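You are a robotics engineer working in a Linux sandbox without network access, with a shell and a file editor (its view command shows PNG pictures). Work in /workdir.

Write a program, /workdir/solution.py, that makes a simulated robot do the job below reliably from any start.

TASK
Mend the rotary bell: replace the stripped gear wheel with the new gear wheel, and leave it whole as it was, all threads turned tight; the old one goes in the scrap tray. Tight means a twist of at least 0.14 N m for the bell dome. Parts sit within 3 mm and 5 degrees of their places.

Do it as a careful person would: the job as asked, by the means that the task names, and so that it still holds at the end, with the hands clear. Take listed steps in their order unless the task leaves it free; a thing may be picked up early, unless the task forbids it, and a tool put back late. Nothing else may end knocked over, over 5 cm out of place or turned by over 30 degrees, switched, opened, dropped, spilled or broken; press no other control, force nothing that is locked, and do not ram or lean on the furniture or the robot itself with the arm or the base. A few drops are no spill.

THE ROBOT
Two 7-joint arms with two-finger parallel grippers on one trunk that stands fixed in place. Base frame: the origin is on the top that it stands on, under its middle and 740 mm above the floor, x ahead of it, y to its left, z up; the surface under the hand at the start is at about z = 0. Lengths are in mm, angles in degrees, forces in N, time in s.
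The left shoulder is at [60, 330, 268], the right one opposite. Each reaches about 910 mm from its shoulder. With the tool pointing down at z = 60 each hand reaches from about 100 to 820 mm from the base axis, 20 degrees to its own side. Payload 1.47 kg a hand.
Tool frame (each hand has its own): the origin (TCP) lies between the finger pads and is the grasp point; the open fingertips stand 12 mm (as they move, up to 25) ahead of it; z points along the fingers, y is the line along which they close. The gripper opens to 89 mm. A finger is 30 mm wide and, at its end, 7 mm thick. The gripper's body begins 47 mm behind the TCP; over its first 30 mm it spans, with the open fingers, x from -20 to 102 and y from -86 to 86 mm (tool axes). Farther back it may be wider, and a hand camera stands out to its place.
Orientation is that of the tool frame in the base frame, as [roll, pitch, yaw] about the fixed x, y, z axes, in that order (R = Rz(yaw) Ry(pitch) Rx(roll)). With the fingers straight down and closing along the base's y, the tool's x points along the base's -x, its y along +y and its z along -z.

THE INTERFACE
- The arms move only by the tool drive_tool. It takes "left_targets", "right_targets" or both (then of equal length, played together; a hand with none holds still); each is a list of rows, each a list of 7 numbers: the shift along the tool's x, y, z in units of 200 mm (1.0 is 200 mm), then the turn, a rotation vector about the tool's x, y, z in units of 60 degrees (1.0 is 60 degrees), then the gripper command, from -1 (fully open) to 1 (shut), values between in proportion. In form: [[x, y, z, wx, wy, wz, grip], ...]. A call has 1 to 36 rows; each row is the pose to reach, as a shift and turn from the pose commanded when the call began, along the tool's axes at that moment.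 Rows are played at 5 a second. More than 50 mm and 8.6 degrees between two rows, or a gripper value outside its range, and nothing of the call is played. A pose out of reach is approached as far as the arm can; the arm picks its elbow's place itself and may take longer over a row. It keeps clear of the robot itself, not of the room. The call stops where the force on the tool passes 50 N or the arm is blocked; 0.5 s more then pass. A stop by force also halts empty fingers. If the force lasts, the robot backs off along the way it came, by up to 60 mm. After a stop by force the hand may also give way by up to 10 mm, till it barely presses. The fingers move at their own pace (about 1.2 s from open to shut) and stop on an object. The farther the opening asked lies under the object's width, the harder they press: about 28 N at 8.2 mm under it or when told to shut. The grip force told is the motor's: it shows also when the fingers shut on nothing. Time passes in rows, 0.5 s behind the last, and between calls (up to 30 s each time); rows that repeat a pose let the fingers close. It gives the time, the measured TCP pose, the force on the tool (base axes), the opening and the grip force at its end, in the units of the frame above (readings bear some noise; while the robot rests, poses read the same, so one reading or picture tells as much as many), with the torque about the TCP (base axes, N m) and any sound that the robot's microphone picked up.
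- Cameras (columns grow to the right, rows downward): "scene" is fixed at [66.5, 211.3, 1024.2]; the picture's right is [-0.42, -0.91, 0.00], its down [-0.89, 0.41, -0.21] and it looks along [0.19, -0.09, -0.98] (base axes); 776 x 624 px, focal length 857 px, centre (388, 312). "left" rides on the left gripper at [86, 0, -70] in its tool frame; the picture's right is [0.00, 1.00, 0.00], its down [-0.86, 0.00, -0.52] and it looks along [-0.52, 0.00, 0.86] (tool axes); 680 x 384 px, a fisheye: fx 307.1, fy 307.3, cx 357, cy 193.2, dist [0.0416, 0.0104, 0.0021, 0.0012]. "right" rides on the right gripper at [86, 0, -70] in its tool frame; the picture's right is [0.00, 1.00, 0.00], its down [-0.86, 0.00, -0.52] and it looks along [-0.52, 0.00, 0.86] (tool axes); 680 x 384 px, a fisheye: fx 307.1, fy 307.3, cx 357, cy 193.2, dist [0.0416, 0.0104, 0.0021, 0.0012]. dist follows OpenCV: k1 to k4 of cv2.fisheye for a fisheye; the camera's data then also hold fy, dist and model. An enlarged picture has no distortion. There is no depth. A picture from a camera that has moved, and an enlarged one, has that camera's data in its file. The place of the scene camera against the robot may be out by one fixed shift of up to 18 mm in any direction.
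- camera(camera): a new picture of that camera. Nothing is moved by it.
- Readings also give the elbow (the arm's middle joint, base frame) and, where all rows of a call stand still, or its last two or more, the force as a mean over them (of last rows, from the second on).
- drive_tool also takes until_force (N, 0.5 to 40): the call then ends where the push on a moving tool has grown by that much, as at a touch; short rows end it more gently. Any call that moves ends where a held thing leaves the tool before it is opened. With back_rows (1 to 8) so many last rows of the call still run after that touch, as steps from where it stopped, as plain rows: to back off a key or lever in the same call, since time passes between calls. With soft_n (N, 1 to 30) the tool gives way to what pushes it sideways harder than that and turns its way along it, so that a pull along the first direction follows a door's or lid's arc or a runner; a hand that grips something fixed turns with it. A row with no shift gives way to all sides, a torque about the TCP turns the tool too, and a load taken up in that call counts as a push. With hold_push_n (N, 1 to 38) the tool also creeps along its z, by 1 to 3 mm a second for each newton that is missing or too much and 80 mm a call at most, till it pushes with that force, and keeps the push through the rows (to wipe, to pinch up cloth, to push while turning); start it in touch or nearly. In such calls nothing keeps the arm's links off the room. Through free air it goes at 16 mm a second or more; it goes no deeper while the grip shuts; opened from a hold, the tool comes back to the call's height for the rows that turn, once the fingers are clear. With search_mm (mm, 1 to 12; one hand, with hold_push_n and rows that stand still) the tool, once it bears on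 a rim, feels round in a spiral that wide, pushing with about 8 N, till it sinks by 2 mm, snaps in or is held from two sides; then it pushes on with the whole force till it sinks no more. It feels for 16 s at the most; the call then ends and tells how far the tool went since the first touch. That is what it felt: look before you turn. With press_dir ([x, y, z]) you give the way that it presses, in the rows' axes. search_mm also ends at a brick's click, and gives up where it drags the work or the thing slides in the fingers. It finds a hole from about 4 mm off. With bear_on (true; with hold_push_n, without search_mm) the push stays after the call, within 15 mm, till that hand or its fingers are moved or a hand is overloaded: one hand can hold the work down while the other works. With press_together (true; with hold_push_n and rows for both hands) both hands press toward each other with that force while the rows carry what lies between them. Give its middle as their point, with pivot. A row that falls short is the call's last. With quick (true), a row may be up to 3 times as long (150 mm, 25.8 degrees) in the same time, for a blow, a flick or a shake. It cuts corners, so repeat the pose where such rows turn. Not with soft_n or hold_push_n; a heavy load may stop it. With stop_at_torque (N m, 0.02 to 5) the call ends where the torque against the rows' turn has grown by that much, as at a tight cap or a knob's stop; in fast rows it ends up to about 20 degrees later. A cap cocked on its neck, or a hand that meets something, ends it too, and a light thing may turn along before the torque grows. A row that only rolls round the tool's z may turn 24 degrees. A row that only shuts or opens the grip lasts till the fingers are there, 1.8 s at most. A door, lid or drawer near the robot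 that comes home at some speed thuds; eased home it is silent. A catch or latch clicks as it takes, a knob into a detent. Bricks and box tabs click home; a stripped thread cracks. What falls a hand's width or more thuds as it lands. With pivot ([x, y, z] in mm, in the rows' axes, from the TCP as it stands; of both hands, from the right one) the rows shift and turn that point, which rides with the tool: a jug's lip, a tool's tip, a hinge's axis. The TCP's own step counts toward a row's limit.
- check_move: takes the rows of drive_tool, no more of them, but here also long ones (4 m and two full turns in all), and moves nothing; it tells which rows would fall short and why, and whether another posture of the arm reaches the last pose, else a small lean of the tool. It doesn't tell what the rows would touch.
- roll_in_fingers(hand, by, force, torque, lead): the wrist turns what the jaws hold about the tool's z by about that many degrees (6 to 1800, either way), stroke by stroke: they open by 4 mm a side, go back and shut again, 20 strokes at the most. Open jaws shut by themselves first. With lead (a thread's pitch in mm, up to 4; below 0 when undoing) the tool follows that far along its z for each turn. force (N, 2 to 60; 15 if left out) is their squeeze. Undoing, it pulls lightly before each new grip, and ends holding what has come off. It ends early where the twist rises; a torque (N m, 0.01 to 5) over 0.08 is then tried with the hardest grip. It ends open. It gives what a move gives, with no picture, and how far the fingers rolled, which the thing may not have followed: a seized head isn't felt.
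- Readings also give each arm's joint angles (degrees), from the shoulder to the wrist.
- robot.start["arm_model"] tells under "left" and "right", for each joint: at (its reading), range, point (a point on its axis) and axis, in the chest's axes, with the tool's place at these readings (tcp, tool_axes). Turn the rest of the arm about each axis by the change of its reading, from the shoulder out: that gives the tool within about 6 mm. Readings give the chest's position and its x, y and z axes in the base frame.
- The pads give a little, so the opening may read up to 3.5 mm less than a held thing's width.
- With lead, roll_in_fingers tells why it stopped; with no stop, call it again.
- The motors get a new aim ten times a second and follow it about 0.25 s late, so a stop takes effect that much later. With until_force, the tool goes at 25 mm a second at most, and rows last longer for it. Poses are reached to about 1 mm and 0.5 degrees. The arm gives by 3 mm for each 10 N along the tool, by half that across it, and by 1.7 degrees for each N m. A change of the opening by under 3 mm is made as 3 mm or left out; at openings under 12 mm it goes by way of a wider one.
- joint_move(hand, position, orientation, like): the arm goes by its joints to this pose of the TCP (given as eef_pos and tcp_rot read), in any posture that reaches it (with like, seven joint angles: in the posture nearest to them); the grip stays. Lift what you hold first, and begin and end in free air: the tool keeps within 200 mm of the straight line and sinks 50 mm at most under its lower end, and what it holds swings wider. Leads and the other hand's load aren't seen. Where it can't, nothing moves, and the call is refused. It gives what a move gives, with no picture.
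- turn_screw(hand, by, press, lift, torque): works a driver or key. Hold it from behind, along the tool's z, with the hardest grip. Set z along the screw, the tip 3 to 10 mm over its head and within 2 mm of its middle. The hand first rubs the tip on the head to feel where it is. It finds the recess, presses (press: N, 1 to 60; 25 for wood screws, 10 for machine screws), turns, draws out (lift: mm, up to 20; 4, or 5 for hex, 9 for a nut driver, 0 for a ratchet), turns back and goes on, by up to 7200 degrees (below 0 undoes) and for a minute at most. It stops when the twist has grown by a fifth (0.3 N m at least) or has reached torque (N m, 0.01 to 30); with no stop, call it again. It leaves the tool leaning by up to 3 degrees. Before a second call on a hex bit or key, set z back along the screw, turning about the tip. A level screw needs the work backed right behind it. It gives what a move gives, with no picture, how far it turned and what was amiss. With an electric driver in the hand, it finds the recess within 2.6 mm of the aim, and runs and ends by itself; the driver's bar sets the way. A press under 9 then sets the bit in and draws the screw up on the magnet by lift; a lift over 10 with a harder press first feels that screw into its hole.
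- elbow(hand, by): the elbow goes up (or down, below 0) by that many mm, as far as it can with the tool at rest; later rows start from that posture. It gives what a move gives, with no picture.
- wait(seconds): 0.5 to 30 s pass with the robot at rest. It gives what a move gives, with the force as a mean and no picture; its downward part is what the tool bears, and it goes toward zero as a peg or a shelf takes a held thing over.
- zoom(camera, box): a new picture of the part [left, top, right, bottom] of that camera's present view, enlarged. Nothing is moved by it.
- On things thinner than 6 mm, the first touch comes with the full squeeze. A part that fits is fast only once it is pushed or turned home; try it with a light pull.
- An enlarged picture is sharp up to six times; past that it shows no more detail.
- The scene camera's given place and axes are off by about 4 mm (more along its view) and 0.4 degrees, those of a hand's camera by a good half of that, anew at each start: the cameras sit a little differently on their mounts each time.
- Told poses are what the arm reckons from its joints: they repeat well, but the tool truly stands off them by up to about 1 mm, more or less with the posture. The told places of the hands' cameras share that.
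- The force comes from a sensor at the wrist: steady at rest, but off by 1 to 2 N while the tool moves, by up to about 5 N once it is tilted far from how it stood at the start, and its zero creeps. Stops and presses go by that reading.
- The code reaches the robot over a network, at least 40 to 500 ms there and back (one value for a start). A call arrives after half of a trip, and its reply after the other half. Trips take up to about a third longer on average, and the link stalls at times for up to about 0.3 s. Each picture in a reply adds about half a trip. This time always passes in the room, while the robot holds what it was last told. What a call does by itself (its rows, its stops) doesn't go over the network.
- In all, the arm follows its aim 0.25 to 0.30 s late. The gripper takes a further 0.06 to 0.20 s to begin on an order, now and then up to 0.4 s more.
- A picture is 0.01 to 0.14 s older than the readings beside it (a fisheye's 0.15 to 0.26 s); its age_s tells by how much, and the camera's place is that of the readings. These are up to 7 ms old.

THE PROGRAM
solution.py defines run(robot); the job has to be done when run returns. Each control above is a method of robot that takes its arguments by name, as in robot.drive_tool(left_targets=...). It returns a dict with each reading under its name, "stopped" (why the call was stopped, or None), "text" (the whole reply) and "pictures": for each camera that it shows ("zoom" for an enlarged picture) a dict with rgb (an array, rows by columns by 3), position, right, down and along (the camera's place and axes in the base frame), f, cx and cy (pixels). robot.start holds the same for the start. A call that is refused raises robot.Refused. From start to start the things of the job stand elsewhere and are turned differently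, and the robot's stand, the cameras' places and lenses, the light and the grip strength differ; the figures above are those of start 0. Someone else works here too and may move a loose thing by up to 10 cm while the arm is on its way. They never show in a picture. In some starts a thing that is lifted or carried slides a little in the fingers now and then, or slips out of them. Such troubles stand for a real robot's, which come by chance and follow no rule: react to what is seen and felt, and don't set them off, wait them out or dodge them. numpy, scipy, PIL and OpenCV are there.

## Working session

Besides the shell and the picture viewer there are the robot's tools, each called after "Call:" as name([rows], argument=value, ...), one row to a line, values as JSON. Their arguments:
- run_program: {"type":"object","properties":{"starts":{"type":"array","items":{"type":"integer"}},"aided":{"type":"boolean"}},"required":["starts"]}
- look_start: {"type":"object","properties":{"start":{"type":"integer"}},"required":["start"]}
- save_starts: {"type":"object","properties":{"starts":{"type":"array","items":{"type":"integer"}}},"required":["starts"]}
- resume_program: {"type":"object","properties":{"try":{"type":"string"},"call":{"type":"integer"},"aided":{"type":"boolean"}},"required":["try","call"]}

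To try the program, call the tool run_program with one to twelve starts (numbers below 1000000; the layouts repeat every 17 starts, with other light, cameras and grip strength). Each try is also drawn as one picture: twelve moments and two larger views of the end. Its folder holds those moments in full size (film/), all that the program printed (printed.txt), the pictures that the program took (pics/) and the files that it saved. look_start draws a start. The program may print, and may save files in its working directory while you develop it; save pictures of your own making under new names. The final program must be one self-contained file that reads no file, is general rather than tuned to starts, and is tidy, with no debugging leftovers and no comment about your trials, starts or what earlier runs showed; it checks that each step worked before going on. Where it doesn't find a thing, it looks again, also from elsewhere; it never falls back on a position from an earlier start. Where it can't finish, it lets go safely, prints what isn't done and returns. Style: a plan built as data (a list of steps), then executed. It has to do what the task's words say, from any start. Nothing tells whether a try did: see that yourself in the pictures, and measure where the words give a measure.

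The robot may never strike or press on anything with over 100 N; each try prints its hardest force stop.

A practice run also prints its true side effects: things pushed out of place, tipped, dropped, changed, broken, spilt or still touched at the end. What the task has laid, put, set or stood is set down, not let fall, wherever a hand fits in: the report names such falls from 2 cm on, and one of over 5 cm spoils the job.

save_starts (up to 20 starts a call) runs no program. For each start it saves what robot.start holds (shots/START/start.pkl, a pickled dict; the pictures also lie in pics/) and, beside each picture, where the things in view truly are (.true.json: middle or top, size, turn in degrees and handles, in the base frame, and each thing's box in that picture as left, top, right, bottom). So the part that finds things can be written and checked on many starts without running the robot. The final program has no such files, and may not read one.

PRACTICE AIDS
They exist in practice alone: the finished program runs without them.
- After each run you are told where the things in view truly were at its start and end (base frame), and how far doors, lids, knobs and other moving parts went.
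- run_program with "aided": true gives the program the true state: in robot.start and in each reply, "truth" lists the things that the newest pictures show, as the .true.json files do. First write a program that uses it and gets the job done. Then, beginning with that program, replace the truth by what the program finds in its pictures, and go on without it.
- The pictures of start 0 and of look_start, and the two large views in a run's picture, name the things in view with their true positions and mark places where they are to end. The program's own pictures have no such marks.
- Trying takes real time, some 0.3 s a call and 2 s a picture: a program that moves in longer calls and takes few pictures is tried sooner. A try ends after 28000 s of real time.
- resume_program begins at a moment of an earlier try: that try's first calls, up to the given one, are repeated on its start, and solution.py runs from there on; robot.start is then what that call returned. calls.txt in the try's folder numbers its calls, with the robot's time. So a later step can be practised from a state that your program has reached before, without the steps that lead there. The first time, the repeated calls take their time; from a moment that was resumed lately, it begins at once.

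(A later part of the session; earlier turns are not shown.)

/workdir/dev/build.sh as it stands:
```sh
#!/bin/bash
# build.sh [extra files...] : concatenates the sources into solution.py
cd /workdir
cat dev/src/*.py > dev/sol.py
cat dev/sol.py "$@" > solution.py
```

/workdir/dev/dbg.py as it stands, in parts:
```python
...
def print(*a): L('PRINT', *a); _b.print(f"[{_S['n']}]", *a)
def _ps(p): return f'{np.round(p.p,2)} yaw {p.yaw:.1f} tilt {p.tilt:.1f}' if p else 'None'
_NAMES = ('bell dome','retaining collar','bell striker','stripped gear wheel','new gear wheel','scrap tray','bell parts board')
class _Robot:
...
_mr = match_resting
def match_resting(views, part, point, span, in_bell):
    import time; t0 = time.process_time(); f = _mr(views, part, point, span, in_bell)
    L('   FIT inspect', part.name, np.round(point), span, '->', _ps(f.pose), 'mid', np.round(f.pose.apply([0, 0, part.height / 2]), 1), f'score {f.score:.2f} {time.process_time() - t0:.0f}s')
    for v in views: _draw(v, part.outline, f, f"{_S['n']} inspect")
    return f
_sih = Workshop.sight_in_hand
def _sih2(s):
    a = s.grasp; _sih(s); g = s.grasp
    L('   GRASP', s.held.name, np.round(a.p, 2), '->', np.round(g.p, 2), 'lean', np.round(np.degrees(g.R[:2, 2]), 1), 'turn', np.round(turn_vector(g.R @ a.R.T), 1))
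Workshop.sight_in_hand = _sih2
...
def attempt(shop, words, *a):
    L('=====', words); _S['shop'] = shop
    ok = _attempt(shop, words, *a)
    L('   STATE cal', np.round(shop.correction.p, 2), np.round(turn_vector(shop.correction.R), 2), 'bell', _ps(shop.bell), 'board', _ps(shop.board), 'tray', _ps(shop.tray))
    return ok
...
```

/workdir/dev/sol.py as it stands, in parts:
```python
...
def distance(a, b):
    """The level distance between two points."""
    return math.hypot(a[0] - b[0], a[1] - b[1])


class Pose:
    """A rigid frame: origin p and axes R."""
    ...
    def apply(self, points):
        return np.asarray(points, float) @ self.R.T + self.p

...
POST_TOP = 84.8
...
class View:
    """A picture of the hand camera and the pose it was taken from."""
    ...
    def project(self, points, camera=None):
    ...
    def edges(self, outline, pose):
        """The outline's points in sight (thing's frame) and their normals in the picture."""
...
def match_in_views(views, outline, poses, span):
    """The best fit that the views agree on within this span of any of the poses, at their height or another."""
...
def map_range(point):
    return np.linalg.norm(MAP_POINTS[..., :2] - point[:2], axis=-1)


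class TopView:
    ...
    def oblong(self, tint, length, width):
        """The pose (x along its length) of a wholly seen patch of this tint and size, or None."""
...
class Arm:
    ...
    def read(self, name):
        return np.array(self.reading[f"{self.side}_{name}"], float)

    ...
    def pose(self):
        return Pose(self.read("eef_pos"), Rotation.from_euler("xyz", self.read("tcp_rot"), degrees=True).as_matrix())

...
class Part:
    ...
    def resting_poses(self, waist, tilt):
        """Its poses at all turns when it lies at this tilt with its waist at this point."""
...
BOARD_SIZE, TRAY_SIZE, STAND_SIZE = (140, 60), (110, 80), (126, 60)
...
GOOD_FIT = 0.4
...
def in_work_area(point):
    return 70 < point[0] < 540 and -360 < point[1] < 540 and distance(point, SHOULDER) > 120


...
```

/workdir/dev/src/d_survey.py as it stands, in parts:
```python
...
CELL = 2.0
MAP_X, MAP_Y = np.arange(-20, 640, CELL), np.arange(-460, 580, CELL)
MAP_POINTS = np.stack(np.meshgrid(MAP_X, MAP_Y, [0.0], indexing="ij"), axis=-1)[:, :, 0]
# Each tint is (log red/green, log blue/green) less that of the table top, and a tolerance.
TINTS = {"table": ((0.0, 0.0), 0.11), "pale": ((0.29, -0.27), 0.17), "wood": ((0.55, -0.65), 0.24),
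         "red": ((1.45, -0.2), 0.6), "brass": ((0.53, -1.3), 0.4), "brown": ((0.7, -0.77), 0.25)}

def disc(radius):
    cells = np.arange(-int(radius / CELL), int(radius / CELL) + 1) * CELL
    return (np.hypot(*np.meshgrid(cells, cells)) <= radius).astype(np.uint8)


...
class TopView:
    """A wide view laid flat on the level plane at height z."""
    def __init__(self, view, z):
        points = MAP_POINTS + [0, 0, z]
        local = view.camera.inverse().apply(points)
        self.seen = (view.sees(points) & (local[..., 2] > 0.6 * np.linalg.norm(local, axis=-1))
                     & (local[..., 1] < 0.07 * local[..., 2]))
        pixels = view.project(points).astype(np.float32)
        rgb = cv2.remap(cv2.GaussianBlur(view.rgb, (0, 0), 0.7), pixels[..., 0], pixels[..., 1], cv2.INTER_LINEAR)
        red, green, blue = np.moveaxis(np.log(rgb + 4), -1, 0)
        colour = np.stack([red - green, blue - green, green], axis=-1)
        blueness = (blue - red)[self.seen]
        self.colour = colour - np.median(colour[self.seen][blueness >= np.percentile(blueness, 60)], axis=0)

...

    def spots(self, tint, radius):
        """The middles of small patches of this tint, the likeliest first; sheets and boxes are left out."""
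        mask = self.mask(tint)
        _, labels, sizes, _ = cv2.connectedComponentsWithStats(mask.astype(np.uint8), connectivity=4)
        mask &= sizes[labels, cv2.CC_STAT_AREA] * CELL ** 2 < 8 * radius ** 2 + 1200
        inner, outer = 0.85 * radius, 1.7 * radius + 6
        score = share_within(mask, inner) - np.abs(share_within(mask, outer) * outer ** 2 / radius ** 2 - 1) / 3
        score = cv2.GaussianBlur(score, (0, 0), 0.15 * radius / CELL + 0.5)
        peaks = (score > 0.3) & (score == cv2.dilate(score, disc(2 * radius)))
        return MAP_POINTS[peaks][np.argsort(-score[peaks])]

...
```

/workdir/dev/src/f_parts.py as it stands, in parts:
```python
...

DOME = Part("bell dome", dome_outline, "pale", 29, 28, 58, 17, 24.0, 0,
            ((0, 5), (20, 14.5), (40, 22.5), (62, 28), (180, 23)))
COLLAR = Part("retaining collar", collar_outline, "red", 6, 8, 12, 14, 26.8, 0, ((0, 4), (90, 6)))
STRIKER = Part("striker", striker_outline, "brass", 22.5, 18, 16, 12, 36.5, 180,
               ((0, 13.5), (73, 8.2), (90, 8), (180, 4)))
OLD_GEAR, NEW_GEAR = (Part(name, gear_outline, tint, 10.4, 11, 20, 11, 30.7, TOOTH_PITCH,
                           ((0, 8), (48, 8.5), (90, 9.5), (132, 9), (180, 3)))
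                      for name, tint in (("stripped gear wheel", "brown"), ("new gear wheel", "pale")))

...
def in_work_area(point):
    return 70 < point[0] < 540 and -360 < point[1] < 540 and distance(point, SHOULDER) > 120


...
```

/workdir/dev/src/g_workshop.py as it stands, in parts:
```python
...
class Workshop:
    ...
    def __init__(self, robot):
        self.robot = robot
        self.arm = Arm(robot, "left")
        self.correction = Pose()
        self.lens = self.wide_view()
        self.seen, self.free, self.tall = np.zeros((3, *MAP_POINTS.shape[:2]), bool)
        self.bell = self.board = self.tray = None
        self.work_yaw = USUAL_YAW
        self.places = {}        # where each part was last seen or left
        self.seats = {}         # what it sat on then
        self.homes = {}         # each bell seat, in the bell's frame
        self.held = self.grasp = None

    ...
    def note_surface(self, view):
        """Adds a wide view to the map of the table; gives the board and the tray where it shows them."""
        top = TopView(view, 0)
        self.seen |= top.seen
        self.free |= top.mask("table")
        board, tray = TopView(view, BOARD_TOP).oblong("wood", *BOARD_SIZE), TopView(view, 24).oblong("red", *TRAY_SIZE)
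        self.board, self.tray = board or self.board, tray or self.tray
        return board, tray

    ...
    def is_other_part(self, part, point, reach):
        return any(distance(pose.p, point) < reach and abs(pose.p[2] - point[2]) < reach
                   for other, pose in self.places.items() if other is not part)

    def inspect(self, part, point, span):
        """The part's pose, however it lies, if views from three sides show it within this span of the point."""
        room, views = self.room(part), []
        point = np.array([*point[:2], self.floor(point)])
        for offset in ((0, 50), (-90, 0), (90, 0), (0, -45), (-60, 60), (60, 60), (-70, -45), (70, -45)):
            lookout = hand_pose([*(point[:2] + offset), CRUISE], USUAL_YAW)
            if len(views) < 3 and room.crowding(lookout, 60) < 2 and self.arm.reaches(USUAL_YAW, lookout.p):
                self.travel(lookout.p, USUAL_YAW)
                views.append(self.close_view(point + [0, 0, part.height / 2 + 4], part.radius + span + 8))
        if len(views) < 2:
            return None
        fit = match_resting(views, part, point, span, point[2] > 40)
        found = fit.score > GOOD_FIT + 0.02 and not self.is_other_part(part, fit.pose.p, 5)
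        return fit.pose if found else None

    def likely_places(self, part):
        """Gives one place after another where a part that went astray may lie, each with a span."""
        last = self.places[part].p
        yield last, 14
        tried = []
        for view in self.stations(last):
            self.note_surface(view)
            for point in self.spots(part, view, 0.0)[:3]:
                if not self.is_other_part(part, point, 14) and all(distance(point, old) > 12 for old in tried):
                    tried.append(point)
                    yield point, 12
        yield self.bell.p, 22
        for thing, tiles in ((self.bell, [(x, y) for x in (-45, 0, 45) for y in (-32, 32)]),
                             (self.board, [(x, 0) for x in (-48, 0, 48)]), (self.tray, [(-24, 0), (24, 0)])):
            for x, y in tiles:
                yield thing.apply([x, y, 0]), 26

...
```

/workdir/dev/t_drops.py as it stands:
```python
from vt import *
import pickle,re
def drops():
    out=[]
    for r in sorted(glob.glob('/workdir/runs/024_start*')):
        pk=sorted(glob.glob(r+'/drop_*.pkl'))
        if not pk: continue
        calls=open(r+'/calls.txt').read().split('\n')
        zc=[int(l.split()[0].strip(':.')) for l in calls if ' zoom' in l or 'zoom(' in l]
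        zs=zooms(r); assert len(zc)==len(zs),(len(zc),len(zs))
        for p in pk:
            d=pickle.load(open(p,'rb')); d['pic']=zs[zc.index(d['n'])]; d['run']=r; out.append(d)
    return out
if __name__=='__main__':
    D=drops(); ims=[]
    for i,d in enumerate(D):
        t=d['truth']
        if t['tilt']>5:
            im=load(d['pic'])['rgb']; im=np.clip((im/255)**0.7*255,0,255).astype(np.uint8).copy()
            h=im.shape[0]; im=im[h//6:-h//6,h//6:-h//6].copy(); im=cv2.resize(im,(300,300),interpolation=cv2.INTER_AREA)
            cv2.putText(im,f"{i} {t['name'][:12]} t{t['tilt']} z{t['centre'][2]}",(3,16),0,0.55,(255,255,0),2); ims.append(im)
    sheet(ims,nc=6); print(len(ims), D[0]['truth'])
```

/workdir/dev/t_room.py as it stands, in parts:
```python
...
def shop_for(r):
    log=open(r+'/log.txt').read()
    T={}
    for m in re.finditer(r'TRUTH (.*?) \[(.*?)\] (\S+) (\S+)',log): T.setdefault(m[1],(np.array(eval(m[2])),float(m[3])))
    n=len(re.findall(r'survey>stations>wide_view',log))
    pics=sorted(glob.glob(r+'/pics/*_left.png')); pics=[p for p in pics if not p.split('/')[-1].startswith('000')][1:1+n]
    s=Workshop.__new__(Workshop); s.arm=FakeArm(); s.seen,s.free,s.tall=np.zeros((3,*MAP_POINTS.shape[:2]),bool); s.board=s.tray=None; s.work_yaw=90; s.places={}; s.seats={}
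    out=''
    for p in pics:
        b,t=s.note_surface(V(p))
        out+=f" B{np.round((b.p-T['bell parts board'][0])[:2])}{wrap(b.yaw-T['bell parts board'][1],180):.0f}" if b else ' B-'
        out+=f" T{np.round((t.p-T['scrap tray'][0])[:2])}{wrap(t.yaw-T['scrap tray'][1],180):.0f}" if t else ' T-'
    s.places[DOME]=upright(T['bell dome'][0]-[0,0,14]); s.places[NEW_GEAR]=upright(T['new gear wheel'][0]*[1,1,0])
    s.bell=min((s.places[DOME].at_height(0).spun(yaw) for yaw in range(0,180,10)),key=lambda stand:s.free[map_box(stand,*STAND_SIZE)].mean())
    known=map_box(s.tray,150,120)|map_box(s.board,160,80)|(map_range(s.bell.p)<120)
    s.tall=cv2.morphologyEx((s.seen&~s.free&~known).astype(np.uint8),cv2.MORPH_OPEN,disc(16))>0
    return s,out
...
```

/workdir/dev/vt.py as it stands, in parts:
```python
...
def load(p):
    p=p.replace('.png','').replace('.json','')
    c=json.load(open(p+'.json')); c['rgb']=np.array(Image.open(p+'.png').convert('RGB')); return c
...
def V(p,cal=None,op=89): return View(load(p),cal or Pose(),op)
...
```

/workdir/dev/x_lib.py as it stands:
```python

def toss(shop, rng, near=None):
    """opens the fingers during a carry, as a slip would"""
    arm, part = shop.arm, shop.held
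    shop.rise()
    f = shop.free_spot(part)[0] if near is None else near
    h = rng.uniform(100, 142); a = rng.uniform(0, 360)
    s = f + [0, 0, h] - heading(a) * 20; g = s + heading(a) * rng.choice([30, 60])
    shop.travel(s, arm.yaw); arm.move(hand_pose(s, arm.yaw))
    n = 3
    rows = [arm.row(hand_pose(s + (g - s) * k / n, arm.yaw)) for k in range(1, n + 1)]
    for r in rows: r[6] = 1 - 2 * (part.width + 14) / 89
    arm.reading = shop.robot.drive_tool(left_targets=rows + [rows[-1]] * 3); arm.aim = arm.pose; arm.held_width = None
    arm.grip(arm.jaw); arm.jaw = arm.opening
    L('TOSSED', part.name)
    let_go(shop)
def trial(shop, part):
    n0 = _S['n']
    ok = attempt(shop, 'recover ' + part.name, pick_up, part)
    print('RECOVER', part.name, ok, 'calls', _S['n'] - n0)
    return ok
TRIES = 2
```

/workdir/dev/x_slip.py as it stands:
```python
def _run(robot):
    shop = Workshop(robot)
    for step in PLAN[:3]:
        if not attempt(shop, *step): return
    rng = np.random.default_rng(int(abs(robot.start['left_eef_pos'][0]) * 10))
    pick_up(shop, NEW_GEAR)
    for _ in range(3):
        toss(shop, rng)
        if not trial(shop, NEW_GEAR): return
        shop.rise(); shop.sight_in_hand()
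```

```bash
cd /workdir/dev; python3 - <<'E'
p='src/d_survey.py'; s=open(p).read()
s=s.replace("np.arange(-20, 640, CELL)","np.arange(-80, 640, CELL)")
s=s.replace('''def disc(radius):''','''def colours_at(view, points):
    """The picture's colour at each point of an array with rows and columns, as log red/green, blue/green and green."""
    pixels = view.project(points).astype(np.float32)
    rgb = cv2.remap(cv2.GaussianBlur(view.rgb, (0, 0), 0.7), pixels[..., 0], pixels[..., 1], cv2.INTER_LINEAR)
    red, green, blue = np.moveaxis(np.log(rgb + 4), -1, 0)
    return np.stack([red - green, blue - green, green], axis=-1)


def has_tint(colours, tint):
    centre, tolerance = TINTS[tint]
    return np.linalg.norm(colours[..., :2] - centre, axis=-1) < tolerance


def disc(radius):''')
a=s.index("        pixels = view.project(points).astype(np.float32)\n        rgb = cv2"); b=s.index("    def spots(")
s=s[:a]+'''        colours = colours_at(view, points)
        blueness = (colours[..., 1] - colours[..., 0])[self.seen]
        self.table_colour = np.median(colours[self.seen][blueness >= np.percentile(blueness, 60)], axis=0)
        self.colours = colours - self.table_colour

    def mask(self, tint):
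        darkest, brightest = {"table": (-0.7, 0.4), "pale": (-0.1, 2.0)}.get(tint, (-1.6, 1.0))
        brightness = self.colours[..., 2]
        return self.seen & has_tint(self.colours, tint) & (brightness > darkest) & (brightness < brightest)

'''+s[b:]
open(p,'w').write(s)
p='src/f_parts.py'; s=open(p).read()
s=s.replace("return 70 < point[0] < 540","return -50 < point[0] < 540")
open(p,'w').write(s)
E
./build.sh dev/dbg.py
cat > t_tint.py <<'E'
from t_drops import *
from multiprocessing import Pool
P={'retaining collar':COLLAR,'bell striker':STRIKER,'stripped gear wheel':OLD_GEAR,'new gear wheel':NEW_GEAR,'bell dome':DOME}
D=drops()
def one(i):
    ds=D[i:i+2]; t=ds[0]['truth']; part=P[t['name']]
    cal=Pose(*ds[0]['correction']); views=[View(load(d['pic']),cal,d['opening']) for d in ds]
    c=np.array(t['centre'])+[1.,-1,0]; c[2]=55 if c[2]>45 else {12:4,20:8}.get(i,0)
    f=match_resting(views,part,c,4,c[2]>40)
    ref=TopView(V(sorted(glob.glob(ds[0]['run']+'/pics/*_left.png'))[3]),0).table_colour
    txt=f"{i} {t['name'][:12]:12s} tilt {t['tilt']:3d} score {f.score:.2f}"
    for v in views:
        w=np.array([0,0,part.waist]); pts=f.pose.apply(w+0.7*(v.edges(part.outline,f.pose)[0]-w))
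        col=(colours_at(v,pts[None])-ref)[0]
        txt+=f" | {np.round(np.median(col,0),2)} "+' '.join(f"{k[:3]} {has_tint(col,k).mean():.2f}" for k in (part.tint,'table'))
    return txt
if __name__=='__main__':
    with Pool(2) as p: R=p.map(one,range(0,len(D),2))
    print('\n'.join(sorted(R,key=lambda r:r.split()[1:3])))
E
OMP_NUM_THREADS=1 python3 t_tint.py
```

```text
8 bell dome    tilt   0 score 0.58 | [ 0.18 -0.15  0.16] pal 0.63 tab 0.12 | [ 0.17 -0.14  0.15] pal 0.38 tab 0.13
18 bell dome    tilt   0 score 0.51 | [ 0.19 -0.17  0.1 ] pal 0.67 tab 0.10 | [ 0.19 -0.17  0.13] pal 0.84 tab 0.00
28 bell dome    tilt  63 score 0.20 | [ 0.18 -0.14  0.04] pal 0.55 tab 0.36 | [ 0.19 -0.15  0.  ] pal 0.64 tab 0.14
36 bell dome    tilt  59 score 0.24 | [ 0.18 -0.15  0.1 ] pal 0.55 tab 0.23 | [ 0.18 -0.16  0.06] pal 0.62 tab 0.06
54 bell dome    tilt  63 score 0.23 | [ 0.16 -0.14 -0.04] pal 0.40 tab 0.24 | [ 0.18 -0.17 -0.18] pal 0.67 tab 0.22
2 bell striker tilt 180 score 0.72 | [ 0.45 -1.07 -0.09] bra 0.89 tab 0.00 | [ 0.45 -1.07 -0.2 ] bra 0.93 tab 0.00
12 bell striker tilt  76 score 0.38 | [ 0.56 -1.03 -0.27] bra 0.60 tab 0.00 | [ 0.79 -0.99 -0.64] bra 0.43 tab 0.00
22 bell striker tilt  90 score 0.29 | [ 0.44 -1.01 -0.2 ] bra 0.69 tab 0.20 | [ 0.28 -0.84 -0.82] bra 0.21 tab 0.06
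32 bell striker tilt 180 score 0.65 | [ 0.48 -1.1  -0.25] bra 0.90 tab 0.00 | [ 0.44 -1.05 -0.16] bra 0.97 tab 0.00
40 bell striker tilt  73 score 0.66 | [ 0.41 -1.02  0.18] bra 0.96 tab 0.00 | [ 0.29 -0.88 -0.5 ] bra 0.04 tab 0.23
48 bell striker tilt   0 score 0.93 | [ 0.41 -1.03  0.01] bra 0.67 tab 0.00 | [ 0.43 -1.02 -0.21] bra 0.70 tab 0.00
6 new gear whe tilt 180 score 0.91 | [ 0.2  -0.21  0.  ] pal 1.00 tab 0.00 | [ 0.2  -0.21  0.06] pal 1.00 tab 0.00
16 new gear whe tilt 180 score 0.71 | [ 0.21 -0.23  0.19] pal 1.00 tab 0.00 | [ 0.21 -0.22  0.26] pal 1.00 tab 0.00
26 new gear whe tilt 180 score 0.72 | [ 0.22 -0.22  0.28] pal 1.00 tab 0.00 | [ 0.22 -0.22  0.31] pal 1.00 tab 0.00
44 new gear whe tilt 180 score 0.78 | [ 0.21 -0.23  0.15] pal 1.00 tab 0.00 | [ 0.22 -0.24  0.06] pal 1.00 tab 0.00
52 new gear whe tilt   0 score 0.84 | [ 0.2  -0.21  0.41] pal 1.00 tab 0.00 | [ 0.2  -0.21  0.41] pal 1.00 tab 0.00
0 retaining co tilt   0 score 0.79 | [ 1.13 -0.11 -1.23] red 0.74 tab 0.00 | [ 1.19 -0.1  -1.2 ] red 0.83 tab 0.00
10 retaining co tilt   0 score 0.60 | [ 1.09 -0.11 -1.13] red 0.76 tab 0.00 | [ 1.25 -0.17 -1.15] red 0.87 tab 0.00
20 retaining co tilt   0 score 0.31 | [ 0.01 -0.01 -0.09] red 0.00 tab 0.55 | [ 0.68 -0.1  -1.26] red 0.46 tab 0.03
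30 retaining co tilt  90 score 0.71 | [ 1.32 -0.22 -1.32] red 0.99 tab 0.00 | [ 1.2  -0.22 -1.16] red 1.00 tab 0.00
38 retaining co tilt   0 score 0.77 | [ 1.17 -0.14 -1.2 ] red 0.77 tab 0.00 | [ 1.23 -0.16 -1.05] red 0.87 tab 0.00
46 retaining co tilt   0 score 0.69 | [ 1.1  -0.25 -1.23] red 0.71 tab 0.00 | [ 1.16 -0.24 -1.57] red 0.95 tab 0.00
4 stripped gea tilt  90 score 0.49 | [ 0.47 -0.56 -0.93] bro 0.02 tab 0.00 | [ 0.47 -0.57 -0.88] bro 0.05 tab 0.00
14 stripped gea tilt  48 score 0.46 | [ 0.48 -0.53 -0.74] bro 0.11 tab 0.00 | [ 0.48 -0.61 -0.61] bro 0.21 tab 0.00
24 stripped gea tilt   0 score 0.62 | [ 0.48 -0.58 -0.35] bro 0.08 tab 0.00 | [ 0.48 -0.57 -0.44] bro 0.07 tab 0.00
34 stripped gea tilt  48 score 0.51 | [ 0.48 -0.59 -0.59] bro 0.14 tab 0.00 | [ 0.49 -0.62 -0.62] bro 0.26 tab 0.00
42 stripped gea tilt  48 score 0.43 | [ 0.48 -0.59 -0.76] bro 0.14 tab 0.00 | [ 0.48 -0.61 -0.92] bro 0.25 tab 0.00
50 stripped gea tilt 129 score 0.51 | [ 0.48 -0.6  -0.75] bro 0.11 tab 0.00 | [ 0.48 -0.6  -0.81] bro 0.13 tab 0.00
```

```bash
cd /workdir/dev; cat > t_tint2.py <<'E'
from vt import *
import re
# colour of the new gear wheel and table in wide views of many starts
for r in sorted(glob.glob('/workdir/runs/02[3578]_start*')):
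    log=open(r+'/log.txt').read()
    T={}
    for m in re.finditer(r'TRUTH (.*?) \[(.*?)\] (\S+) (\S+)',log): T.setdefault(m[1],np.array(eval(m[2])))
    out=r[-12:]
    for name,off,tint in (('new gear wheel',5,'pale'),('bell parts board',0,'wood'),('scrap tray',-9,'red')):
        for p in sorted(glob.glob(r+'/pics/*_left.png'))[2:7]:
            v=V(p); top=TopView(v,T[name][2]+off); near=(map_range(T[name])<12)&top.seen
            if near.sum()>100:
                c=top.colours[near]; d=np.linalg.norm(c[:,:2],axis=1); out+=f' {tint} {np.round(np.median(c[d>=np.percentile(d,60)],0),2)}'; break
    print(out,'table',np.round(top.table_colour,2))
E
python3 t_tint2.py
```

```text
/023_start10 pale [ 0.2  -0.21  0.4 ] wood [ 0.39 -0.52  0.05] red [ 1.17 -0.25 -0.79] table [-0.15  0.12  4.69]
/023_start11 pale [ 0.21 -0.22  0.52] wood [ 0.41 -0.53  0.1 ] red [ 1.22 -0.24 -0.89] table [-0.18  0.16  4.68]
/023_start12 pale [ 0.21 -0.2   0.48] wood [ 0.39 -0.48  0.05] red [ 1.18 -0.21 -0.79] table [-0.25  0.21  4.95]
/023_start13 pale [ 0.21 -0.21  0.36] wood [ 0.42 -0.53 -0.05] red [ 1.17 -0.23 -0.81] table [-0.21  0.17  4.74]
s/023_start2 pale [ 0.21 -0.22  0.36] wood [ 0.42 -0.53  0.04] red [ 1.19 -0.23 -0.99] table [-0.19  0.18  4.72]
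s/023_start3 pale [ 0.2  -0.21  0.45] wood [ 0.39 -0.52  0.08] red [ 1.18 -0.24 -0.79] table [-0.12  0.1   4.83]
s/023_start4 pale [ 0.21 -0.21  0.39] wood [ 0.4  -0.53  0.12] red [ 1.22 -0.25 -0.84] table [-0.14  0.13  4.71]
s/023_start5 pale [ 0.21 -0.21  0.53] wood [ 0.42 -0.52  0.07] red [ 1.17 -0.25 -0.84] table [-0.17  0.13  4.61]
s/023_start6 pale [ 0.21 -0.21  0.45] wood [ 0.39 -0.51  0.03] red [ 1.19 -0.22 -0.9 ] table [-0.17  0.21  4.91]
s/023_start7 pale [ 0.2  -0.21  0.53] wood [ 0.39 -0.53  0.1 ] red [ 1.17 -0.23 -0.82] table [-0.11  0.12  4.82]
s/023_start8 pale [ 0.21 -0.22  0.4 ] wood [ 0.41 -0.52  0.02] red [ 1.2  -0.24 -0.94] table [-0.17  0.16  4.74]
s/023_start9 pale [ 0.22 -0.22  0.56] wood [ 0.41 -0.51  0.06] red [ 1.21 -0.24 -0.86] table [-0.21  0.18  4.84]
025_start101 pale [ 0.21 -0.21  0.3 ] wood [ 0.42 -0.53 -0.  ] red [ 1.27 -0.26 -0.97] table [-0.22  0.15  4.67]
025_start102 pale [ 0.21 -0.22  0.45] wood [ 0.42 -0.53  0.  ] red [ 1.19 -0.24 -0.88] table [-0.18  0.16  4.58]
025_start103 pale [ 0.21 -0.21  0.54] wood [ 0.41 -0.52 -0.01] red [ 1.24 -0.23 -0.99] table [-0.17  0.15  4.71]
025_start104 pale [ 0.21 -0.2   0.32] wood [ 0.39 -0.52  0.03] red [ 1.19 -0.24 -1.03] table [-0.19  0.13  4.93]
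025_start105 pale [ 0.21 -0.21  0.42] wood [ 0.4  -0.51  0.08] red [ 1.23 -0.24 -0.82] table [-0.19  0.15  4.68]
025_start106 pale [ 0.21 -0.22  0.45] wood [ 0.43 -0.53  0.02] red [ 1.25 -0.24 -0.91] table [-0.2   0.21  4.72]
025_start107 pale [ 0.2  -0.19  0.5 ] wood [ 0.39 -0.5   0.04] red [ 1.22 -0.23 -0.87] table [-0.19  0.12  4.87]
025_start108 pale [ 0.21 -0.21  0.46] wood [ 0.42 -0.52  0.04] red [ 1.22 -0.24 -0.96] table [-0.25  0.2   4.77]
025_start109 pale [ 0.21 -0.22  0.48] wood [ 0.41 -0.53  0.04] red [ 1.21 -0.23 -0.92] table [-0.21  0.15  4.74]
025_start110 pale [ 0.22 -0.21  0.39] wood [ 0.41 -0.51 -0.02] red [ 1.21 -0.23 -0.92] table [-0.22  0.19  4.81]
025_start111 pale [ 0.2  -0.2   0.61] wood [ 0.4  -0.54 -0.01] red [ 1.27 -0.27 -0.94] table [-0.08  0.1   4.62]
/025_start16 pale [ 0.21 -0.21  0.4 ] wood [ 0.4  -0.52  0.08] red [ 1.23 -0.25 -0.92] table [-0.13  0.11  4.86]
/027_start16 pale [ 0.21 -0.21  0.41] wood [ 0.4  -0.52  0.06] red [ 1.28 -0.26 -0.99] table [-0.13  0.11  4.84]
s/027_start3 pale [ 0.2  -0.21  0.41] wood [ 0.4  -0.53  0.07] red [ 1.21 -0.25 -0.86] table [-0.12  0.1   4.77]
s/028_start0 pale [ 0.21 -0.21  0.45] wood [ 0.41 -0.52  0.04] red [ 1.19 -0.25 -0.88] table [-0.19  0.15  4.64]
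```

```bash
cd /workdir/dev; cat > t_spots.py <<'E'
from t_drops import *
import re
OLD=dict(TINTS); NEW={"table": ((0.0, 0.0), 0.11), "pale": ((0.22, -0.22), 0.12), "wood": ((0.41, -0.52), 0.17),
         "red": ((1.2, -0.22), 0.45), "brass": ((0.44, -1.03), 0.33), "brown": ((0.48, -0.58), 0.2)}
def rank(part,v,floor,c):
    top=TopView(v,floor+0.7*part.height)
    if not top.seen[map_range(c)<part.radius+4].all(): return None
    pts=[p for p in top.spots(part.tint,0.9*min(part.radius,part.width*0.7)) if in_work_area(p)]
    d=[distance(p,c) for p in pts]
    k=[i for i,x in enumerate(d) if x<16]
    return f'{k[0]}/{len(pts)}:{d[k[0]]:.0f}' if k else f'X/{len(pts)}'
P={'retaining collar':COLLAR,'bell striker':STRIKER,'stripped gear wheel':OLD_GEAR,'new gear wheel':NEW_GEAR,'bell dome':DOME}
if sys.argv[1]=='s':
  for r in sorted(glob.glob('/workdir/runs/02[3578]_start*')):
    log=open(r+'/log.txt').read(); T={}
    for m in re.finditer(r'TRUTH (.*?) \[(.*?)\] (\S+) (\S+)',log): T.setdefault(m[1],np.array(eval(m[2])))
    n=len(re.findall(r'survey>stations>wide_view',log))
    vs=[V(p) for p in sorted(glob.glob(r+'/pics/*_left.png'))[2:2+n]]; out=r[-9:]
    for tints in (OLD,NEW):
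        sol.TINTS.update(tints); out+=' ||'
        for part,name,fl in ((DOME,'bell dome',60),(NEW_GEAR,'new gear wheel',0)):
            out+=' '+part.name[:1]+' '+' '.join(filter(None,(rank(part,v,fl,T[name]) for v in vs)))
        out+=' B'+' '.join(f"{distance(b.p,T['bell parts board']):.0f}" for v in vs for b in [TopView(v,10).oblong('wood',*BOARD_SIZE)] if b)
        out+=' T'+' '.join(f"{distance(b.p,T['scrap tray']):.0f}" for v in vs for b in [TopView(v,24).oblong('red',*TRAY_SIZE)] if b)
    print(out)
else:
  for d in drops()[::2]:
    t=d['truth']; part=P[t['name']]; c=np.array(t['centre'])
    ps=[p for p in sorted(glob.glob(d['run']+'/pics/*_left.png')) if int(p.split('/')[-1][:3])<int(d['pic'].split('/')[-1][:3])]
    i=int(ps[-1].split('/')[-1][:3]); ps=[p for p in ps if int(p.split('/')[-1][:3])>=i-3]
    vs=[V(p,Pose(*d['correction']),50) for p in ps]; out=f"{t['name'][:10]} {t['tilt']} {c}"
    for tints in (OLD,NEW):
        sol.TINTS.update(tints); out+=' || '+' '.join(filter(None,(rank(part,v,0,c) for v in vs)))
    print(out)
E
(python3 t_spots.py s > /tmp/s.txt &  python3 t_spots.py d > /tmp/d.txt; wait); cat /tmp/s.txt; sort /tmp/d.txt
```

```text
3_start10 || b 0/1:6 n 0/2:1 0/3:1 B3 T2 2 || b 0/1:3 n 0/3:2 0/3:1 B3 T2 2
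3_start11 || b 0/2:4 n 1/3:2 B0 T2 || b 0/2:3 n 0/4:2 B0 T2
3_start12 || b 0/2:2 n 0/3:1 0/2:3 B2 T2 || b 0/2:0 n 1/4:1 0/2:3 B T2
3_start13 || b 0/1:4 0/2:9 0/1:6 0/1:4 0/2:9 0/1:6 0/1:4 0/2:9 0/1:4 0/1:4 0/2:9 0/1:6 0/1:4 0/2:9 0/1:6 n 0/2:3 0/5:3 1/3:3 0/4:1 0/2:3 0/5:4 1/4:3 0/4:1 0/2:3 0/5:4 1/4:3 0/4:1 0/2:3 0/5:3 1/4:3 0/3:1 0/2:3 0/5:3 0/3:3 0/4:1 B9 4 9 6 9 6 9 6 10 6 T5 11 9 6 13 9 6 13 9 5 13 9 5 13 9 || b 0/1:4 0/2:9 0/1:4 0/1:4 0/2:9 0/1:4 0/1:4 0/2:9 0/1:4 0/1:4 0/2:9 0/1:4 0/1:4 0/2:9 0/1:4 n 0/2:3 0/6:4 0/4:3 0/4:1 0/2:3 0/6:4 0/4:3 0/4:1 0/2:3 0/6:4 1/4:3 0/4:1 0/2:3 0/6:4 1/4:3 2/5:1 0/2:3 0/6:3 1/4:3 0/4:1 B8 4 9 4 7 4 9 4 9 4 T5 11 9 6 13 9 5 13 9 5 13 9 5 13 9
23_start2 || b 1/3:4 n 0/3:2 B4 T11 || b 0/3:3 n 1/3:2 B4 T11
23_start3 || b 0/1:8 n 0/4:1 B7 T4 || b 0/1:4 n 0/4:1 B6 T4
23_start4 || b 0/1:2 n 0/3:3 B2 T3 || b 0/1:0 n 0/2:3 B2 T3
23_start5 || b 0/1:4 n 0/4:0 B4 T5 || b 0/1:3 n 0/5:0 B4 T5
23_start6 || b 0/1:3 n 0/1:2 B4 T5 || b 0/1:4 n 0/1:2 B4 T5
23_start7 || b 1/2:6 n 0/3:4 0/2:4 B6 T5 || b 0/2:4 n 1/4:4 0/1:4 B4 T5
23_start8 || b 0/1:6 n 0/3:4 0/2:5 B6 T5 5 || b 0/1:6 n 0/2:2 0/2:5 B6 T5 5
23_start9 || b 0/1:3 n 0/2:2 0/2:2 B2 T3 6 || b 0/1:3 n 0/2:2 0/2:2 B3 T3 9
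_start101 || b 0/1:8 0/1:3 n 0/3:8 0/5:6 0/3:6 B4 T5 || b 0/1:8 0/1:4 n 0/3:8 0/5:6 0/3:6 B4 T5
_start102 || b 0/1:0 n 0/2:1 B4 T2 || b 0/1:2 n 0/2:1 B T2
_start103 || b 0/1:0 n 0/3:4 0/1:2 B4 T7 || b 0/1:2 n 0/3:4 0/1:2 B2 T7
_start104 || b 0/1:4 n 0/3:2 B0 T8 || b 0/1:0 n 1/3:2 B0 T8
_start105 || b 0/1:2 n 0/4:1 B4 T2 || b 0/1:0 n 0/4:1 B4 T0
_start106 || b 0/2:2 n 1/3:4 B4 T3 || b 0/2:3 n 1/3:4 B4 T3
_start107 || b 0/1:11 n 0/4:3 B4 T5 || b 0/1:4 n 0/5:3 B4 T5
_start108 || b 0/1:3 n 0/1:2 B0 T1 || b 0/1:3 n 0/1:2 B0 T1
_start109 || b 0/2:4 n 0/3:2 0/1:4 B4 T5 || b 0/2:4 n 1/3:2 0/1:4 B4 T5
_start110 || b 0/1:2 n 0/3:4 B4 T4 || b 0/1:3 n 0/3:4 B4 T4
_start111 || b 0/1:6 n 0/2:3 B4 T3 || b 0/1:3 n 0/2:3 B2 T3
5_start16 || b 0/1:6 n 0/4:2 0/4:2 B2 T3 || b 0/1:4 n 1/3:4 0/4:4 B T3
7_start16 || b 0/1:6 n 0/3:4 0/2:4 B2 T1 || b 0/1:4 n 1/3:2 0/2:4 B0 T1
27_start3 || b 0/1:9 n 0/3:1 0/2:1 B4 T6 || b 0/1:7 n 1/3:1 1/2:1 B6 T6
28_start0 || b 0/1:3 0/2:3 n 0/3:3 0/1:3 B0 2 T2 || b 0/1:3 0/2:3 n 0/4:4 0/2:3 B2 2 T2
bell dome 0 [286. 491.  14.] || 1/2:4 || 0/2:1
bell dome 0 [292. 120.  14.] || 0/1:3 || 0/1:2
bell dome 59 [329. 169.  63.] || X/1 || X/1
bell dome 63 [332.  20.  62.] || X/2 || X/2
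bell dome 63 [332.  71.  62.] || X/1 || X/1
bell strik 0 [231. 132.   9.] || 0/1:1 || 0/1:1
bell strik 180 [315. 143.   9.] || 0/1:5 || 0/1:4
bell strik 180 [403.  34.   9.] || 0/1:4 || 0/1:6
bell strik 73 [245. 155.   7.] || X/0 || X/0
bell strik 76 [396. -40.  11.] || 0/1:3 || 0/1:2
bell strik 90 [220. -24.   8.] || X/0 || 0/1:3
new gear w 0 [377. -70.   6.] || 0/1:1 || 0/1:2
new gear w 180 [150.  43.   6.] || 1/4:2 || 1/3:2
new gear w 180 [207.   7.   6.] || 0/4:1 || 0/2:1
new gear w 180 [224.  78.   6.] || 0/3:2 || 0/3:0
new gear w 180 [228.   7.   6.] ||  || 
retaining  0 [174. 134.   4.] || 0/2:0 || 0/2:2
retaining  0 [223.  47.   4.] || 0/1:1 || 0/1:1
retaining  0 [324.  52.  12.] || X/0 || X/0
retaining  0 [327.  26.  59.] || X/1 || X/1
retaining  0 [412.  52.   4.] || 0/1:2 || 0/1:0
retaining  90 [424. -62.   6.] ||  || 
stripped g 0 [418.  24.   6.] || X/0 || 0/1:2
stripped g 129 [365. -85.  11.] || X/0 || 0/1:4
stripped g 48 [172. -20.   7.] || X/0 || 0/1:0
stripped g 48 [358. 199.   7.] || X/0 || 2/3:1
stripped g 48 [441.  53.   7.] || X/0 || 0/1:1
stripped g 90 [331. 106.   9.] || X/0 || 0/1:1
```

```bash
cd /workdir/dev; python3 - <<'E'
from vt import *
# saturation check over the saved starts and early runs
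vals=[]
for j in sorted(glob.glob('/workdir/shots/*/pics/*left.true.json')+glob.glob('/workdir/shots/*/*left.true.json')):
    T=json.load(open(j)); T=T if isinstance(T,list) else T.get('things',T)
    b=[t for t in T if t['name']=='bell parts board']
    if not b: continue
    c=np.array(b[0].get('centre') or b[0].get('middle') or b[0].get('top'),float)
    top=TopView(V(j.replace('.true.json','')),10); near=(map_range(c)<12)&top.seen
    if near.sum()>100: vals.append(np.median(top.colours[near],0))
print(len(vals),np.min(vals,0),np.max(vals,0))
for r in ('002_start1','007_start0','018_start3','019_start22'):
    for p in sorted(glob.glob(f'/workdir/runs/{r}/pics/*_left.png'))[:6]:
        top=TopView(V(p),10); m=top.mask('red')
        if m.sum()>1500: print(r,np.round(np.median(top.colours[m],0),2),np.round(top.table_colour,2)); break
E
```

```text
17 [ 0.3928728  -0.5242152  -0.04479313] [ 0.41761923 -0.48819304  0.07380247]
018_start3 [ 1.   -0.2  -0.81] [-0.11  0.1   4.83]
019_start22 [ 1.13 -0.22 -0.97] [-0.22  0.18  4.7 ]
```

```bash
cd /workdir/dev; python3 - <<'E'
p='src/d_survey.py'; s=open(p).read()
a=s.index('TINTS = {'); b=s.index('def colours_at')
s=s[:a]+'''TINTS = {"table": ((0.0, 0.0), 0.11), "pale": ((0.23, -0.23), 0.125), "wood": ((0.47, -0.59), 0.18),
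         "red": ((1.25, -0.22), 0.48), "brass": ((0.44, -1.05), 0.35), "brown": ((0.48, -0.58), 0.2)}


'''+s[b:]
s=s.replace("peaks = (score > 0.3)","peaks = (score > 0.18)")
open(p,'w').write(s)
p='src/g_workshop.py'; s=open(p).read()
a=s.index('        fit = match_resting('); b=s.index('    def likely_places')
s=s[:a]+'''        fits = [fit for fit in match_resting(views, part, point, span, point[2] > 40)
                if fit.score > GOOD_FIT - 0.04 and self.looks_like(part, fit.pose, views)]
        return max(fits, key=lambda fit: fit.score).pose if fits else None

    def looks_like(self, part, pose, views):
        """Whether what an outline was fitted to is at a likely height, of the part's tint and no other part."""
        waist = pose.apply([0, 0, part.waist])
        inner = [waist + 0.7 * (pose.apply(view.edges(part.outline, pose)[0]) - waist) for view in views]
        tinted = [has_tint(colours_at(view, points[None]) - self.table_colour, part.tint).mean()
                  for view, points in zip(views, inner) if len(points)]
        return 0 < waist[2] < POST_TOP + 10 and np.mean(tinted) > 0.3 and not self.is_other_part(part, pose.p, 5)

'''+s[b:]
a=s.index('def match_resting')
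s=s[:a]+'''def match_resting(views, part, point, span, in_bell):
    """Gives the best fit for each way that a part may lie; in the bell it may lie on top of other things."""
    for tilt, sag in part.rests:
        heights = np.arange(3, 22, min(8, 110 / part.radius)) if in_bell else [sag]
        poses = [pose for height in heights for pose in part.resting_poses(point + [0, 0, height], tilt)]
        yield match_in_views(views, part.outline, poses, span + abs(part.height / 2 - part.waist))


'''
s=s.replace('''        self.seen |= top.seen
''','''        self.table_colour = top.table_colour
        self.seen |= top.seen
''')
s=s.replace("self.bell = self.board = self.tray = None","self.bell = self.board = self.tray = self.table_colour = None")
open(p,'w').write(s)
p='dbg.py'; s=open(p).read()
s=s.replace("f = _mr(views, part, point, span, in_bell)","fs = list(_mr(views, part, point, span, in_bell)); f = max(fs, key=lambda f: f.score)")
s=s.replace('''inspect")
    return f''','''inspect")
    return fs''')
s=s.replace("f'score {f.score:.2f} {time","_S['shop'].looks_like(part, f.pose, views), f'score {f.score:.2f} {time")
open(p,'w').write(s)
E
./build.sh dev/dbg.py dev/x_lib.py dev/x_slip.py; sed -i 's/for tints in (OLD,NEW)/for tints in (OLD,)/' t_spots.py; (python3 t_spots.py s > /tmp/s.txt &  python3 t_spots.py d > /tmp/d.txt; wait); cut -c1-70 /tmp/s.txt | paste - - ; sort /tmp/d.txt | paste - -
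```

```text
3_start10 || b 0/1:3 n 0/2:2 0/3:1 B3 T2 2	3_start11 || b 0/2:3 n 1/4:2 B0 T2
3_start12 || b 0/2:0 n 1/4:1 0/2:3 B0 T2	3_start13 || b 0/1:4 0/2:9 0/1:4 0/1:4 0/2:9 0/1:4 0/1:4 0/2:9 0/1:4 0
23_start2 || b 0/3:3 n 1/3:2 B4 T11	23_start3 || b 0/1:4 n 0/4:1 B6 T4
23_start4 || b 0/2:0 n 0/2:3 B3 T3	23_start5 || b 0/1:2 n 0/5:0 B2 T6
23_start6 || b 0/1:4 n 0/1:2 B3 T5	23_start7 || b 0/2:4 n 1/4:4 0/1:4 B6 T5
23_start8 || b 0/1:6 n 0/2:4 0/2:5 B6 T5 5	23_start9 || b 0/1:3 n 0/2:2 0/3:2 B3 T3 9
_start101 || b 0/1:8 0/1:4 n 0/4:8 0/6:6 0/4:6 B4 T5	_start102 || b 0/1:2 n 0/2:1 B4 T2
_start103 || b 0/1:2 n 0/3:4 0/1:2 B4 T7	_start104 || b 0/1:0 n 1/4:2 B0 T8
_start105 || b 0/1:0 n 0/4:1 B4 T0	_start106 || b 0/2:3 n 1/4:4 B2 T3
_start107 || b 0/1:4 n 0/5:3 B3 T5	_start108 || b 0/1:3 n 0/1:2 B0 T1
_start109 || b 0/2:4 n 1/3:2 0/1:4 B4 T5	_start110 || b 0/1:2 n 0/3:4 B4 T4
_start111 || b 0/2:4 n 0/2:3 B4 T3	5_start16 || b 0/1:4 n 1/3:2 1/4:4 B T3
7_start16 || b 0/1:4 n 1/3:2 0/2:4 B2 T1	27_start3 || b 0/1:7 n 0/3:3 1/2:1 B6 T6
28_start0 || b 0/1:3 0/2:3 n 1/5:3 0/2:3 B0 2 T2	
bell dome 0 [286. 491.  14.] || 0/2:2	bell dome 0 [292. 120.  14.] || 0/1:2
bell dome 59 [329. 169.  63.] || X/1	bell dome 63 [332.  20.  62.] || X/2
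bell dome 63 [332.  71.  62.] || X/1	bell strik 0 [231. 132.   9.] || 0/1:1
bell strik 180 [315. 143.   9.] || 0/1:4	bell strik 180 [403.  34.   9.] || 0/1:8
bell strik 73 [245. 155.   7.] || 0/1:3	bell strik 76 [396. -40.  11.] || 0/1:2
bell strik 90 [220. -24.   8.] || 0/1:3	new gear w 0 [377. -70.   6.] || 0/1:2
new gear w 180 [150.  43.   6.] || 1/5:2	new gear w 180 [207.   7.   6.] || 0/5:1
new gear w 180 [224.  78.   6.] || 0/3:2	new gear w 180 [228.   7.   6.] || 
retaining  0 [174. 134.   4.] || 0/2:2	retaining  0 [223.  47.   4.] || 0/1:1
retaining  0 [324.  52.  12.] || X/0	retaining  0 [327.  26.  59.] || X/1
retaining  0 [412.  52.   4.] || 0/1:2	retaining  90 [424. -62.   6.] || 
stripped g 0 [418.  24.   6.] || 0/1:2	stripped g 129 [365. -85.  11.] || 0/1:4
stripped g 48 [172. -20.   7.] || 0/1:0	stripped g 48 [358. 199.   7.] || 2/3:1
stripped g 48 [441.  53.   7.] || 0/1:1	stripped g 90 [331. 106.   9.] || 0/1:1
```

Call:
resume_program(try="028_start0", call=1, aided=true)

```text
start 0: the program ran to its end; ended at 482 s after 263 calls; force stops 0; side effects: bell gear is still touched; picture: runs/029_start0/film.png
truly, at the start (base frame, mm): new gear wheel middle [189.0, 12.0, 6.0], turned -35.0 degrees; bell dome middle [318.0, 120.0, 74.0], turned -90.0 degrees; bell scrap top [278.0, -78.0, 4.0], turned 83.0 degrees; bell parts board middle [388.0, 290.0, 10.0], turned -90.0 degrees; bell leaflet middle [584.0, 202.0, 133.0], turned -100.0 degrees; scrap tray middle [278.0, -78.0, 13.0], turned 83.0 degrees; thumb lever middle [296.0, 136.0, 56.0], turned to -0.0 degrees (shut 0.0, open 24.0); blue plug middle [387.0, -188.0, 6.0], turned 90.0 degrees; blue plug middle [387.0, -252.0, 6.0], turned 90.0 degrees; blue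 lead middle [288.0, -220.0, 3.0]; black plug middle [387.0, -298.0, 6.0], turned 90.0 degrees; pedal ball race middle [328.0, 650.0, 23.0], turned -90.0 degrees; black lead middle [288.0, -330.0, 3.0]; black plug middle [387.0, -362.0, 6.0], turned 90.0 degrees; pedal ball race middle [265.0, 643.0, 23.0], turned -90.0 degrees
truly, at the end (base frame, mm): new gear wheel middle [293.0, 292.0, 118.0], turned 23.0 degrees; bell dome middle [318.0, 120.0, 74.0], turned -90.0 degrees; bell scrap top [278.0, -78.0, 4.0], turned 83.0 degrees; bell parts board middle [388.0, 290.0, 10.0], turned -90.0 degrees; thumb lever middle [296.0, 136.0, 56.0], turned to -0.0 degrees (shut 0.0, open 24.0); bell leaflet middle [584.0, 202.0, 133.0], turned -100.0 degrees; white plug middle [387.0, -407.0, 6.0], turned 90.0 degrees; black lead middle [288.0, -330.0, 3.0]; black plug middle [387.0, -362.0, 6.0], turned 90.0 degrees; scrap tray middle [278.0, -78.0, 13.0], turned 83.0 degrees; black plug middle [387.0, -298.0, 6.0], turned 90.0 degrees; blue plug middle [387.0, -252.0, 6.0], turned 90.0 degrees; blue lead middle [288.0, -220.0, 3.0]; pedal parts board middle [293.0, 705.0, 13.0], turned -90.0 degrees; pedal reflector middle [328.0, 720.0, 40.0], turned -90.0 degrees
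truly, parts that move: thumb lever turns from 0 (shut) to 24 (open) degrees: -0 at the start, -0 to -0 on the way, -0 at the end
[90] RECOVER new gear wheel True calls 39
[139] RECOVER new gear wheel True calls 39
[261] RECOVER new gear wheel True calls 113
calls 263 t 481.4
```

```bash
cd /workdir; grep -E "TRUTH new|FIT inspect|TOSSED|PRINT|GRASP" runs/029_start0/log.txt | grep -vE "TRUTH.*, 1[01][0-9].0\]" | cut -c1-170 | sed -E 's/ +/ /g; s/new gear wheel//' | head -70
```

```text
[1 t=0] TRUTH  [189.0, 12.0, 6.0] -35.0 0
[42 t=53.3] TRUTH  [189.0, 12.0, 13.0] -35.0 0
[46 t=58.2] TRUTH  [186.0, 107.0, 89.0] -35.0 0
[47 t=60.0] TRUTH  [189.0, 109.0, 6.0] -25.0 0
[48 t=61.3] TOSSED 
[62 t=73.2] FIT inspect  [207. 127. 0.] 14 -> [190.33 110.02 11.64] yaw -11.2 tilt 178.3 mid [190.5 110.1 6.1] True score 0.26 14s
[73 t=96.7] FIT inspect  [324. 194. 0.] 12 -> [318.01 180.41 9.48] yaw 89.8 tilt 89.8 mid [323.5 180.4 9.5] True score 0.26 12s
[82 t=115.8] FIT inspect  [188. 108. 0.] 12 -> [189.09 108.41 -0.37] yaw 2.6 tilt 0.4 mid [189.1 108.4 5.1] True score 0.82 11s
[89 t=139.6] TRUTH  [189.0, 109.0, 6.0] -23.0 0
[90 t=143.0] TRUTH  [189.0, 109.0, 44.0] -23.0 0
[90 t=143.0] PRINT RECOVER  True calls 39
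[92 t=145.0] GRASP  [-0.05 -0.04 30.87] -> [-0.78 -0. 30.72] lean [-0.3 0.1] turn [ 0.1 -0.2 -2. ]
[95 t=148.1] TRUTH  [182.0, 110.0, 77.0] -23.0 0
[96 t=149.9] TRUTH  [122.0, 124.0, 6.0] -13.0 0
[97 t=151.3] TOSSED 
[111 t=163.6] FIT inspect  [209. 126. 0.] 14 -> [201.41 114.95 40.08] yaw 70.1 tilt 131.1 mid [205.4 113.7 36.5] False score 0.08 17s
[122 t=190.1] FIT inspect  [324. 194. 0.] 12 -> [317.96 180.45 9.21] yaw 89.8 tilt 90.0 mid [323.5 180.4 9.2] True score 0.26 13s
[131 t=210.5] FIT inspect  [122. 124. 0.] 12 -> [121.67 123.27 -1.01] yaw 1.2 tilt 0.3 mid [121.7 123.3 4.5] True score 0.84 14s
[139 t=240.8] TRUTH  [123.0, 123.0, 43.0] -13.0 0
[139 t=240.8] PRINT RECOVER  True calls 39
[141 t=242.4] GRASP  [ 0.13 0.33 30.61] -> [-0.36 -0.01 29.78] lean [-0.2 -0.1] turn [-0.2 -0.1 0.7]
[145 t=247.8] TRUTH  [275.0, 40.0, 6.0] 71.0 180
[146 t=249.2] TOSSED 
[159 t=259.9] FIT inspect  [192. 81. 0.] 14 -> [187.03 92.16 9.64] yaw 127.8 tilt 90.9 mid [191.4 95.5 9.6] False score 0.08 17s
[170 t=285.9] FIT inspect  [324. 200. 0.] 12 -> [318.37 186.29 9.72] yaw 89.9 tilt 89.8 mid [323.9 186.3 9.7] True score 0.21 12s
[179 t=305.0] FIT inspect  [276. 38. 0.] 12 -> [275.33 39.6 11.02] yaw 1.5 tilt 179.7 mid [275.3 39.6 5.5] True score 0.62 9s
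[188 t=330.3] TRUTH  [275.0, 40.0, 6.0] 67.0 180
[189 t=333.1] TRUTH  [275.0, 40.0, 33.0] 67.0 180
[190 t=334.9] TRUTH  [275.0, 40.0, 121.0] 67.0 180
[192 t=337.6] TRUTH  [326.0, 128.0, 121.0] 67.0 180
[193 t=340.0] TRUTH  [310.0, 113.0, 121.0] -124.0 180
[194 t=340.8] TRUTH  [311.0, 112.0, 121.0] -114.0 180
[195 t=343.0] TRUTH  [280.0, 280.0, 121.0] -114.0 180
[196 t=344.0] TRUTH  [280.0, 280.0, 122.0] -114.0 180
[197 t=349.0] TRUTH  [279.0, 280.0, 18.0] -114.0 180
[198 t=352.0] TRUTH  [280.0, 280.0, 6.0] -114.0 180
[214 t=369.5] FIT inspect  [281. 280. 0.] 14 -> [280.86 280.09 10.48] yaw -3.0 tilt 179.8 mid [280.9 280.1 5. ] True score 0.77 13s
[227 t=407.7] TRUTH  [280.0, 280.0, 33.0] -114.0 180
[228 t=409.6] TRUTH  [279.0, 280.0, 122.0] -114.0 180
[229 t=412.0] TRUTH  [261.0, 262.0, 121.0] -96.0 118
[231 t=414.6] TRUTH  [287.0, 287.0, 120.0] -94.0 118
[232 t=416.0] TRUTH  [282.0, 283.0, 126.0] -63.0 98
[233 t=420.9] TRUTH  [281.0, 282.0, 22.0] -64.0 98
[234 t=423.7] TRUTH  [283.0, 282.0, 12.0] -64.0 98
[235 t=424.9] TRUTH  [293.0, 292.0, 6.0] 22.0 0
[251 t=442.7] FIT inspect  [286. 285. 0.] 14 -> [293.27 292.14 -0.77] yaw -5.4 tilt 0.2 mid [293.3 292.2 4.7] True score 0.65 19s
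[260 t=476.3] TRUTH  [293.0, 293.0, 6.0] 23.0 1
[261 t=479.8] TRUTH  [293.0, 292.0, 43.0] 23.0 1
[261 t=479.8] PRINT RECOVER  True calls 113
[263 t=481.4] GRASP  [ 0.06 -0.03 30.67] -> [-0.91 -0.03 30.42] lean [-0.1 0.3] turn [ 0.2 -0.1 -0.6]
```

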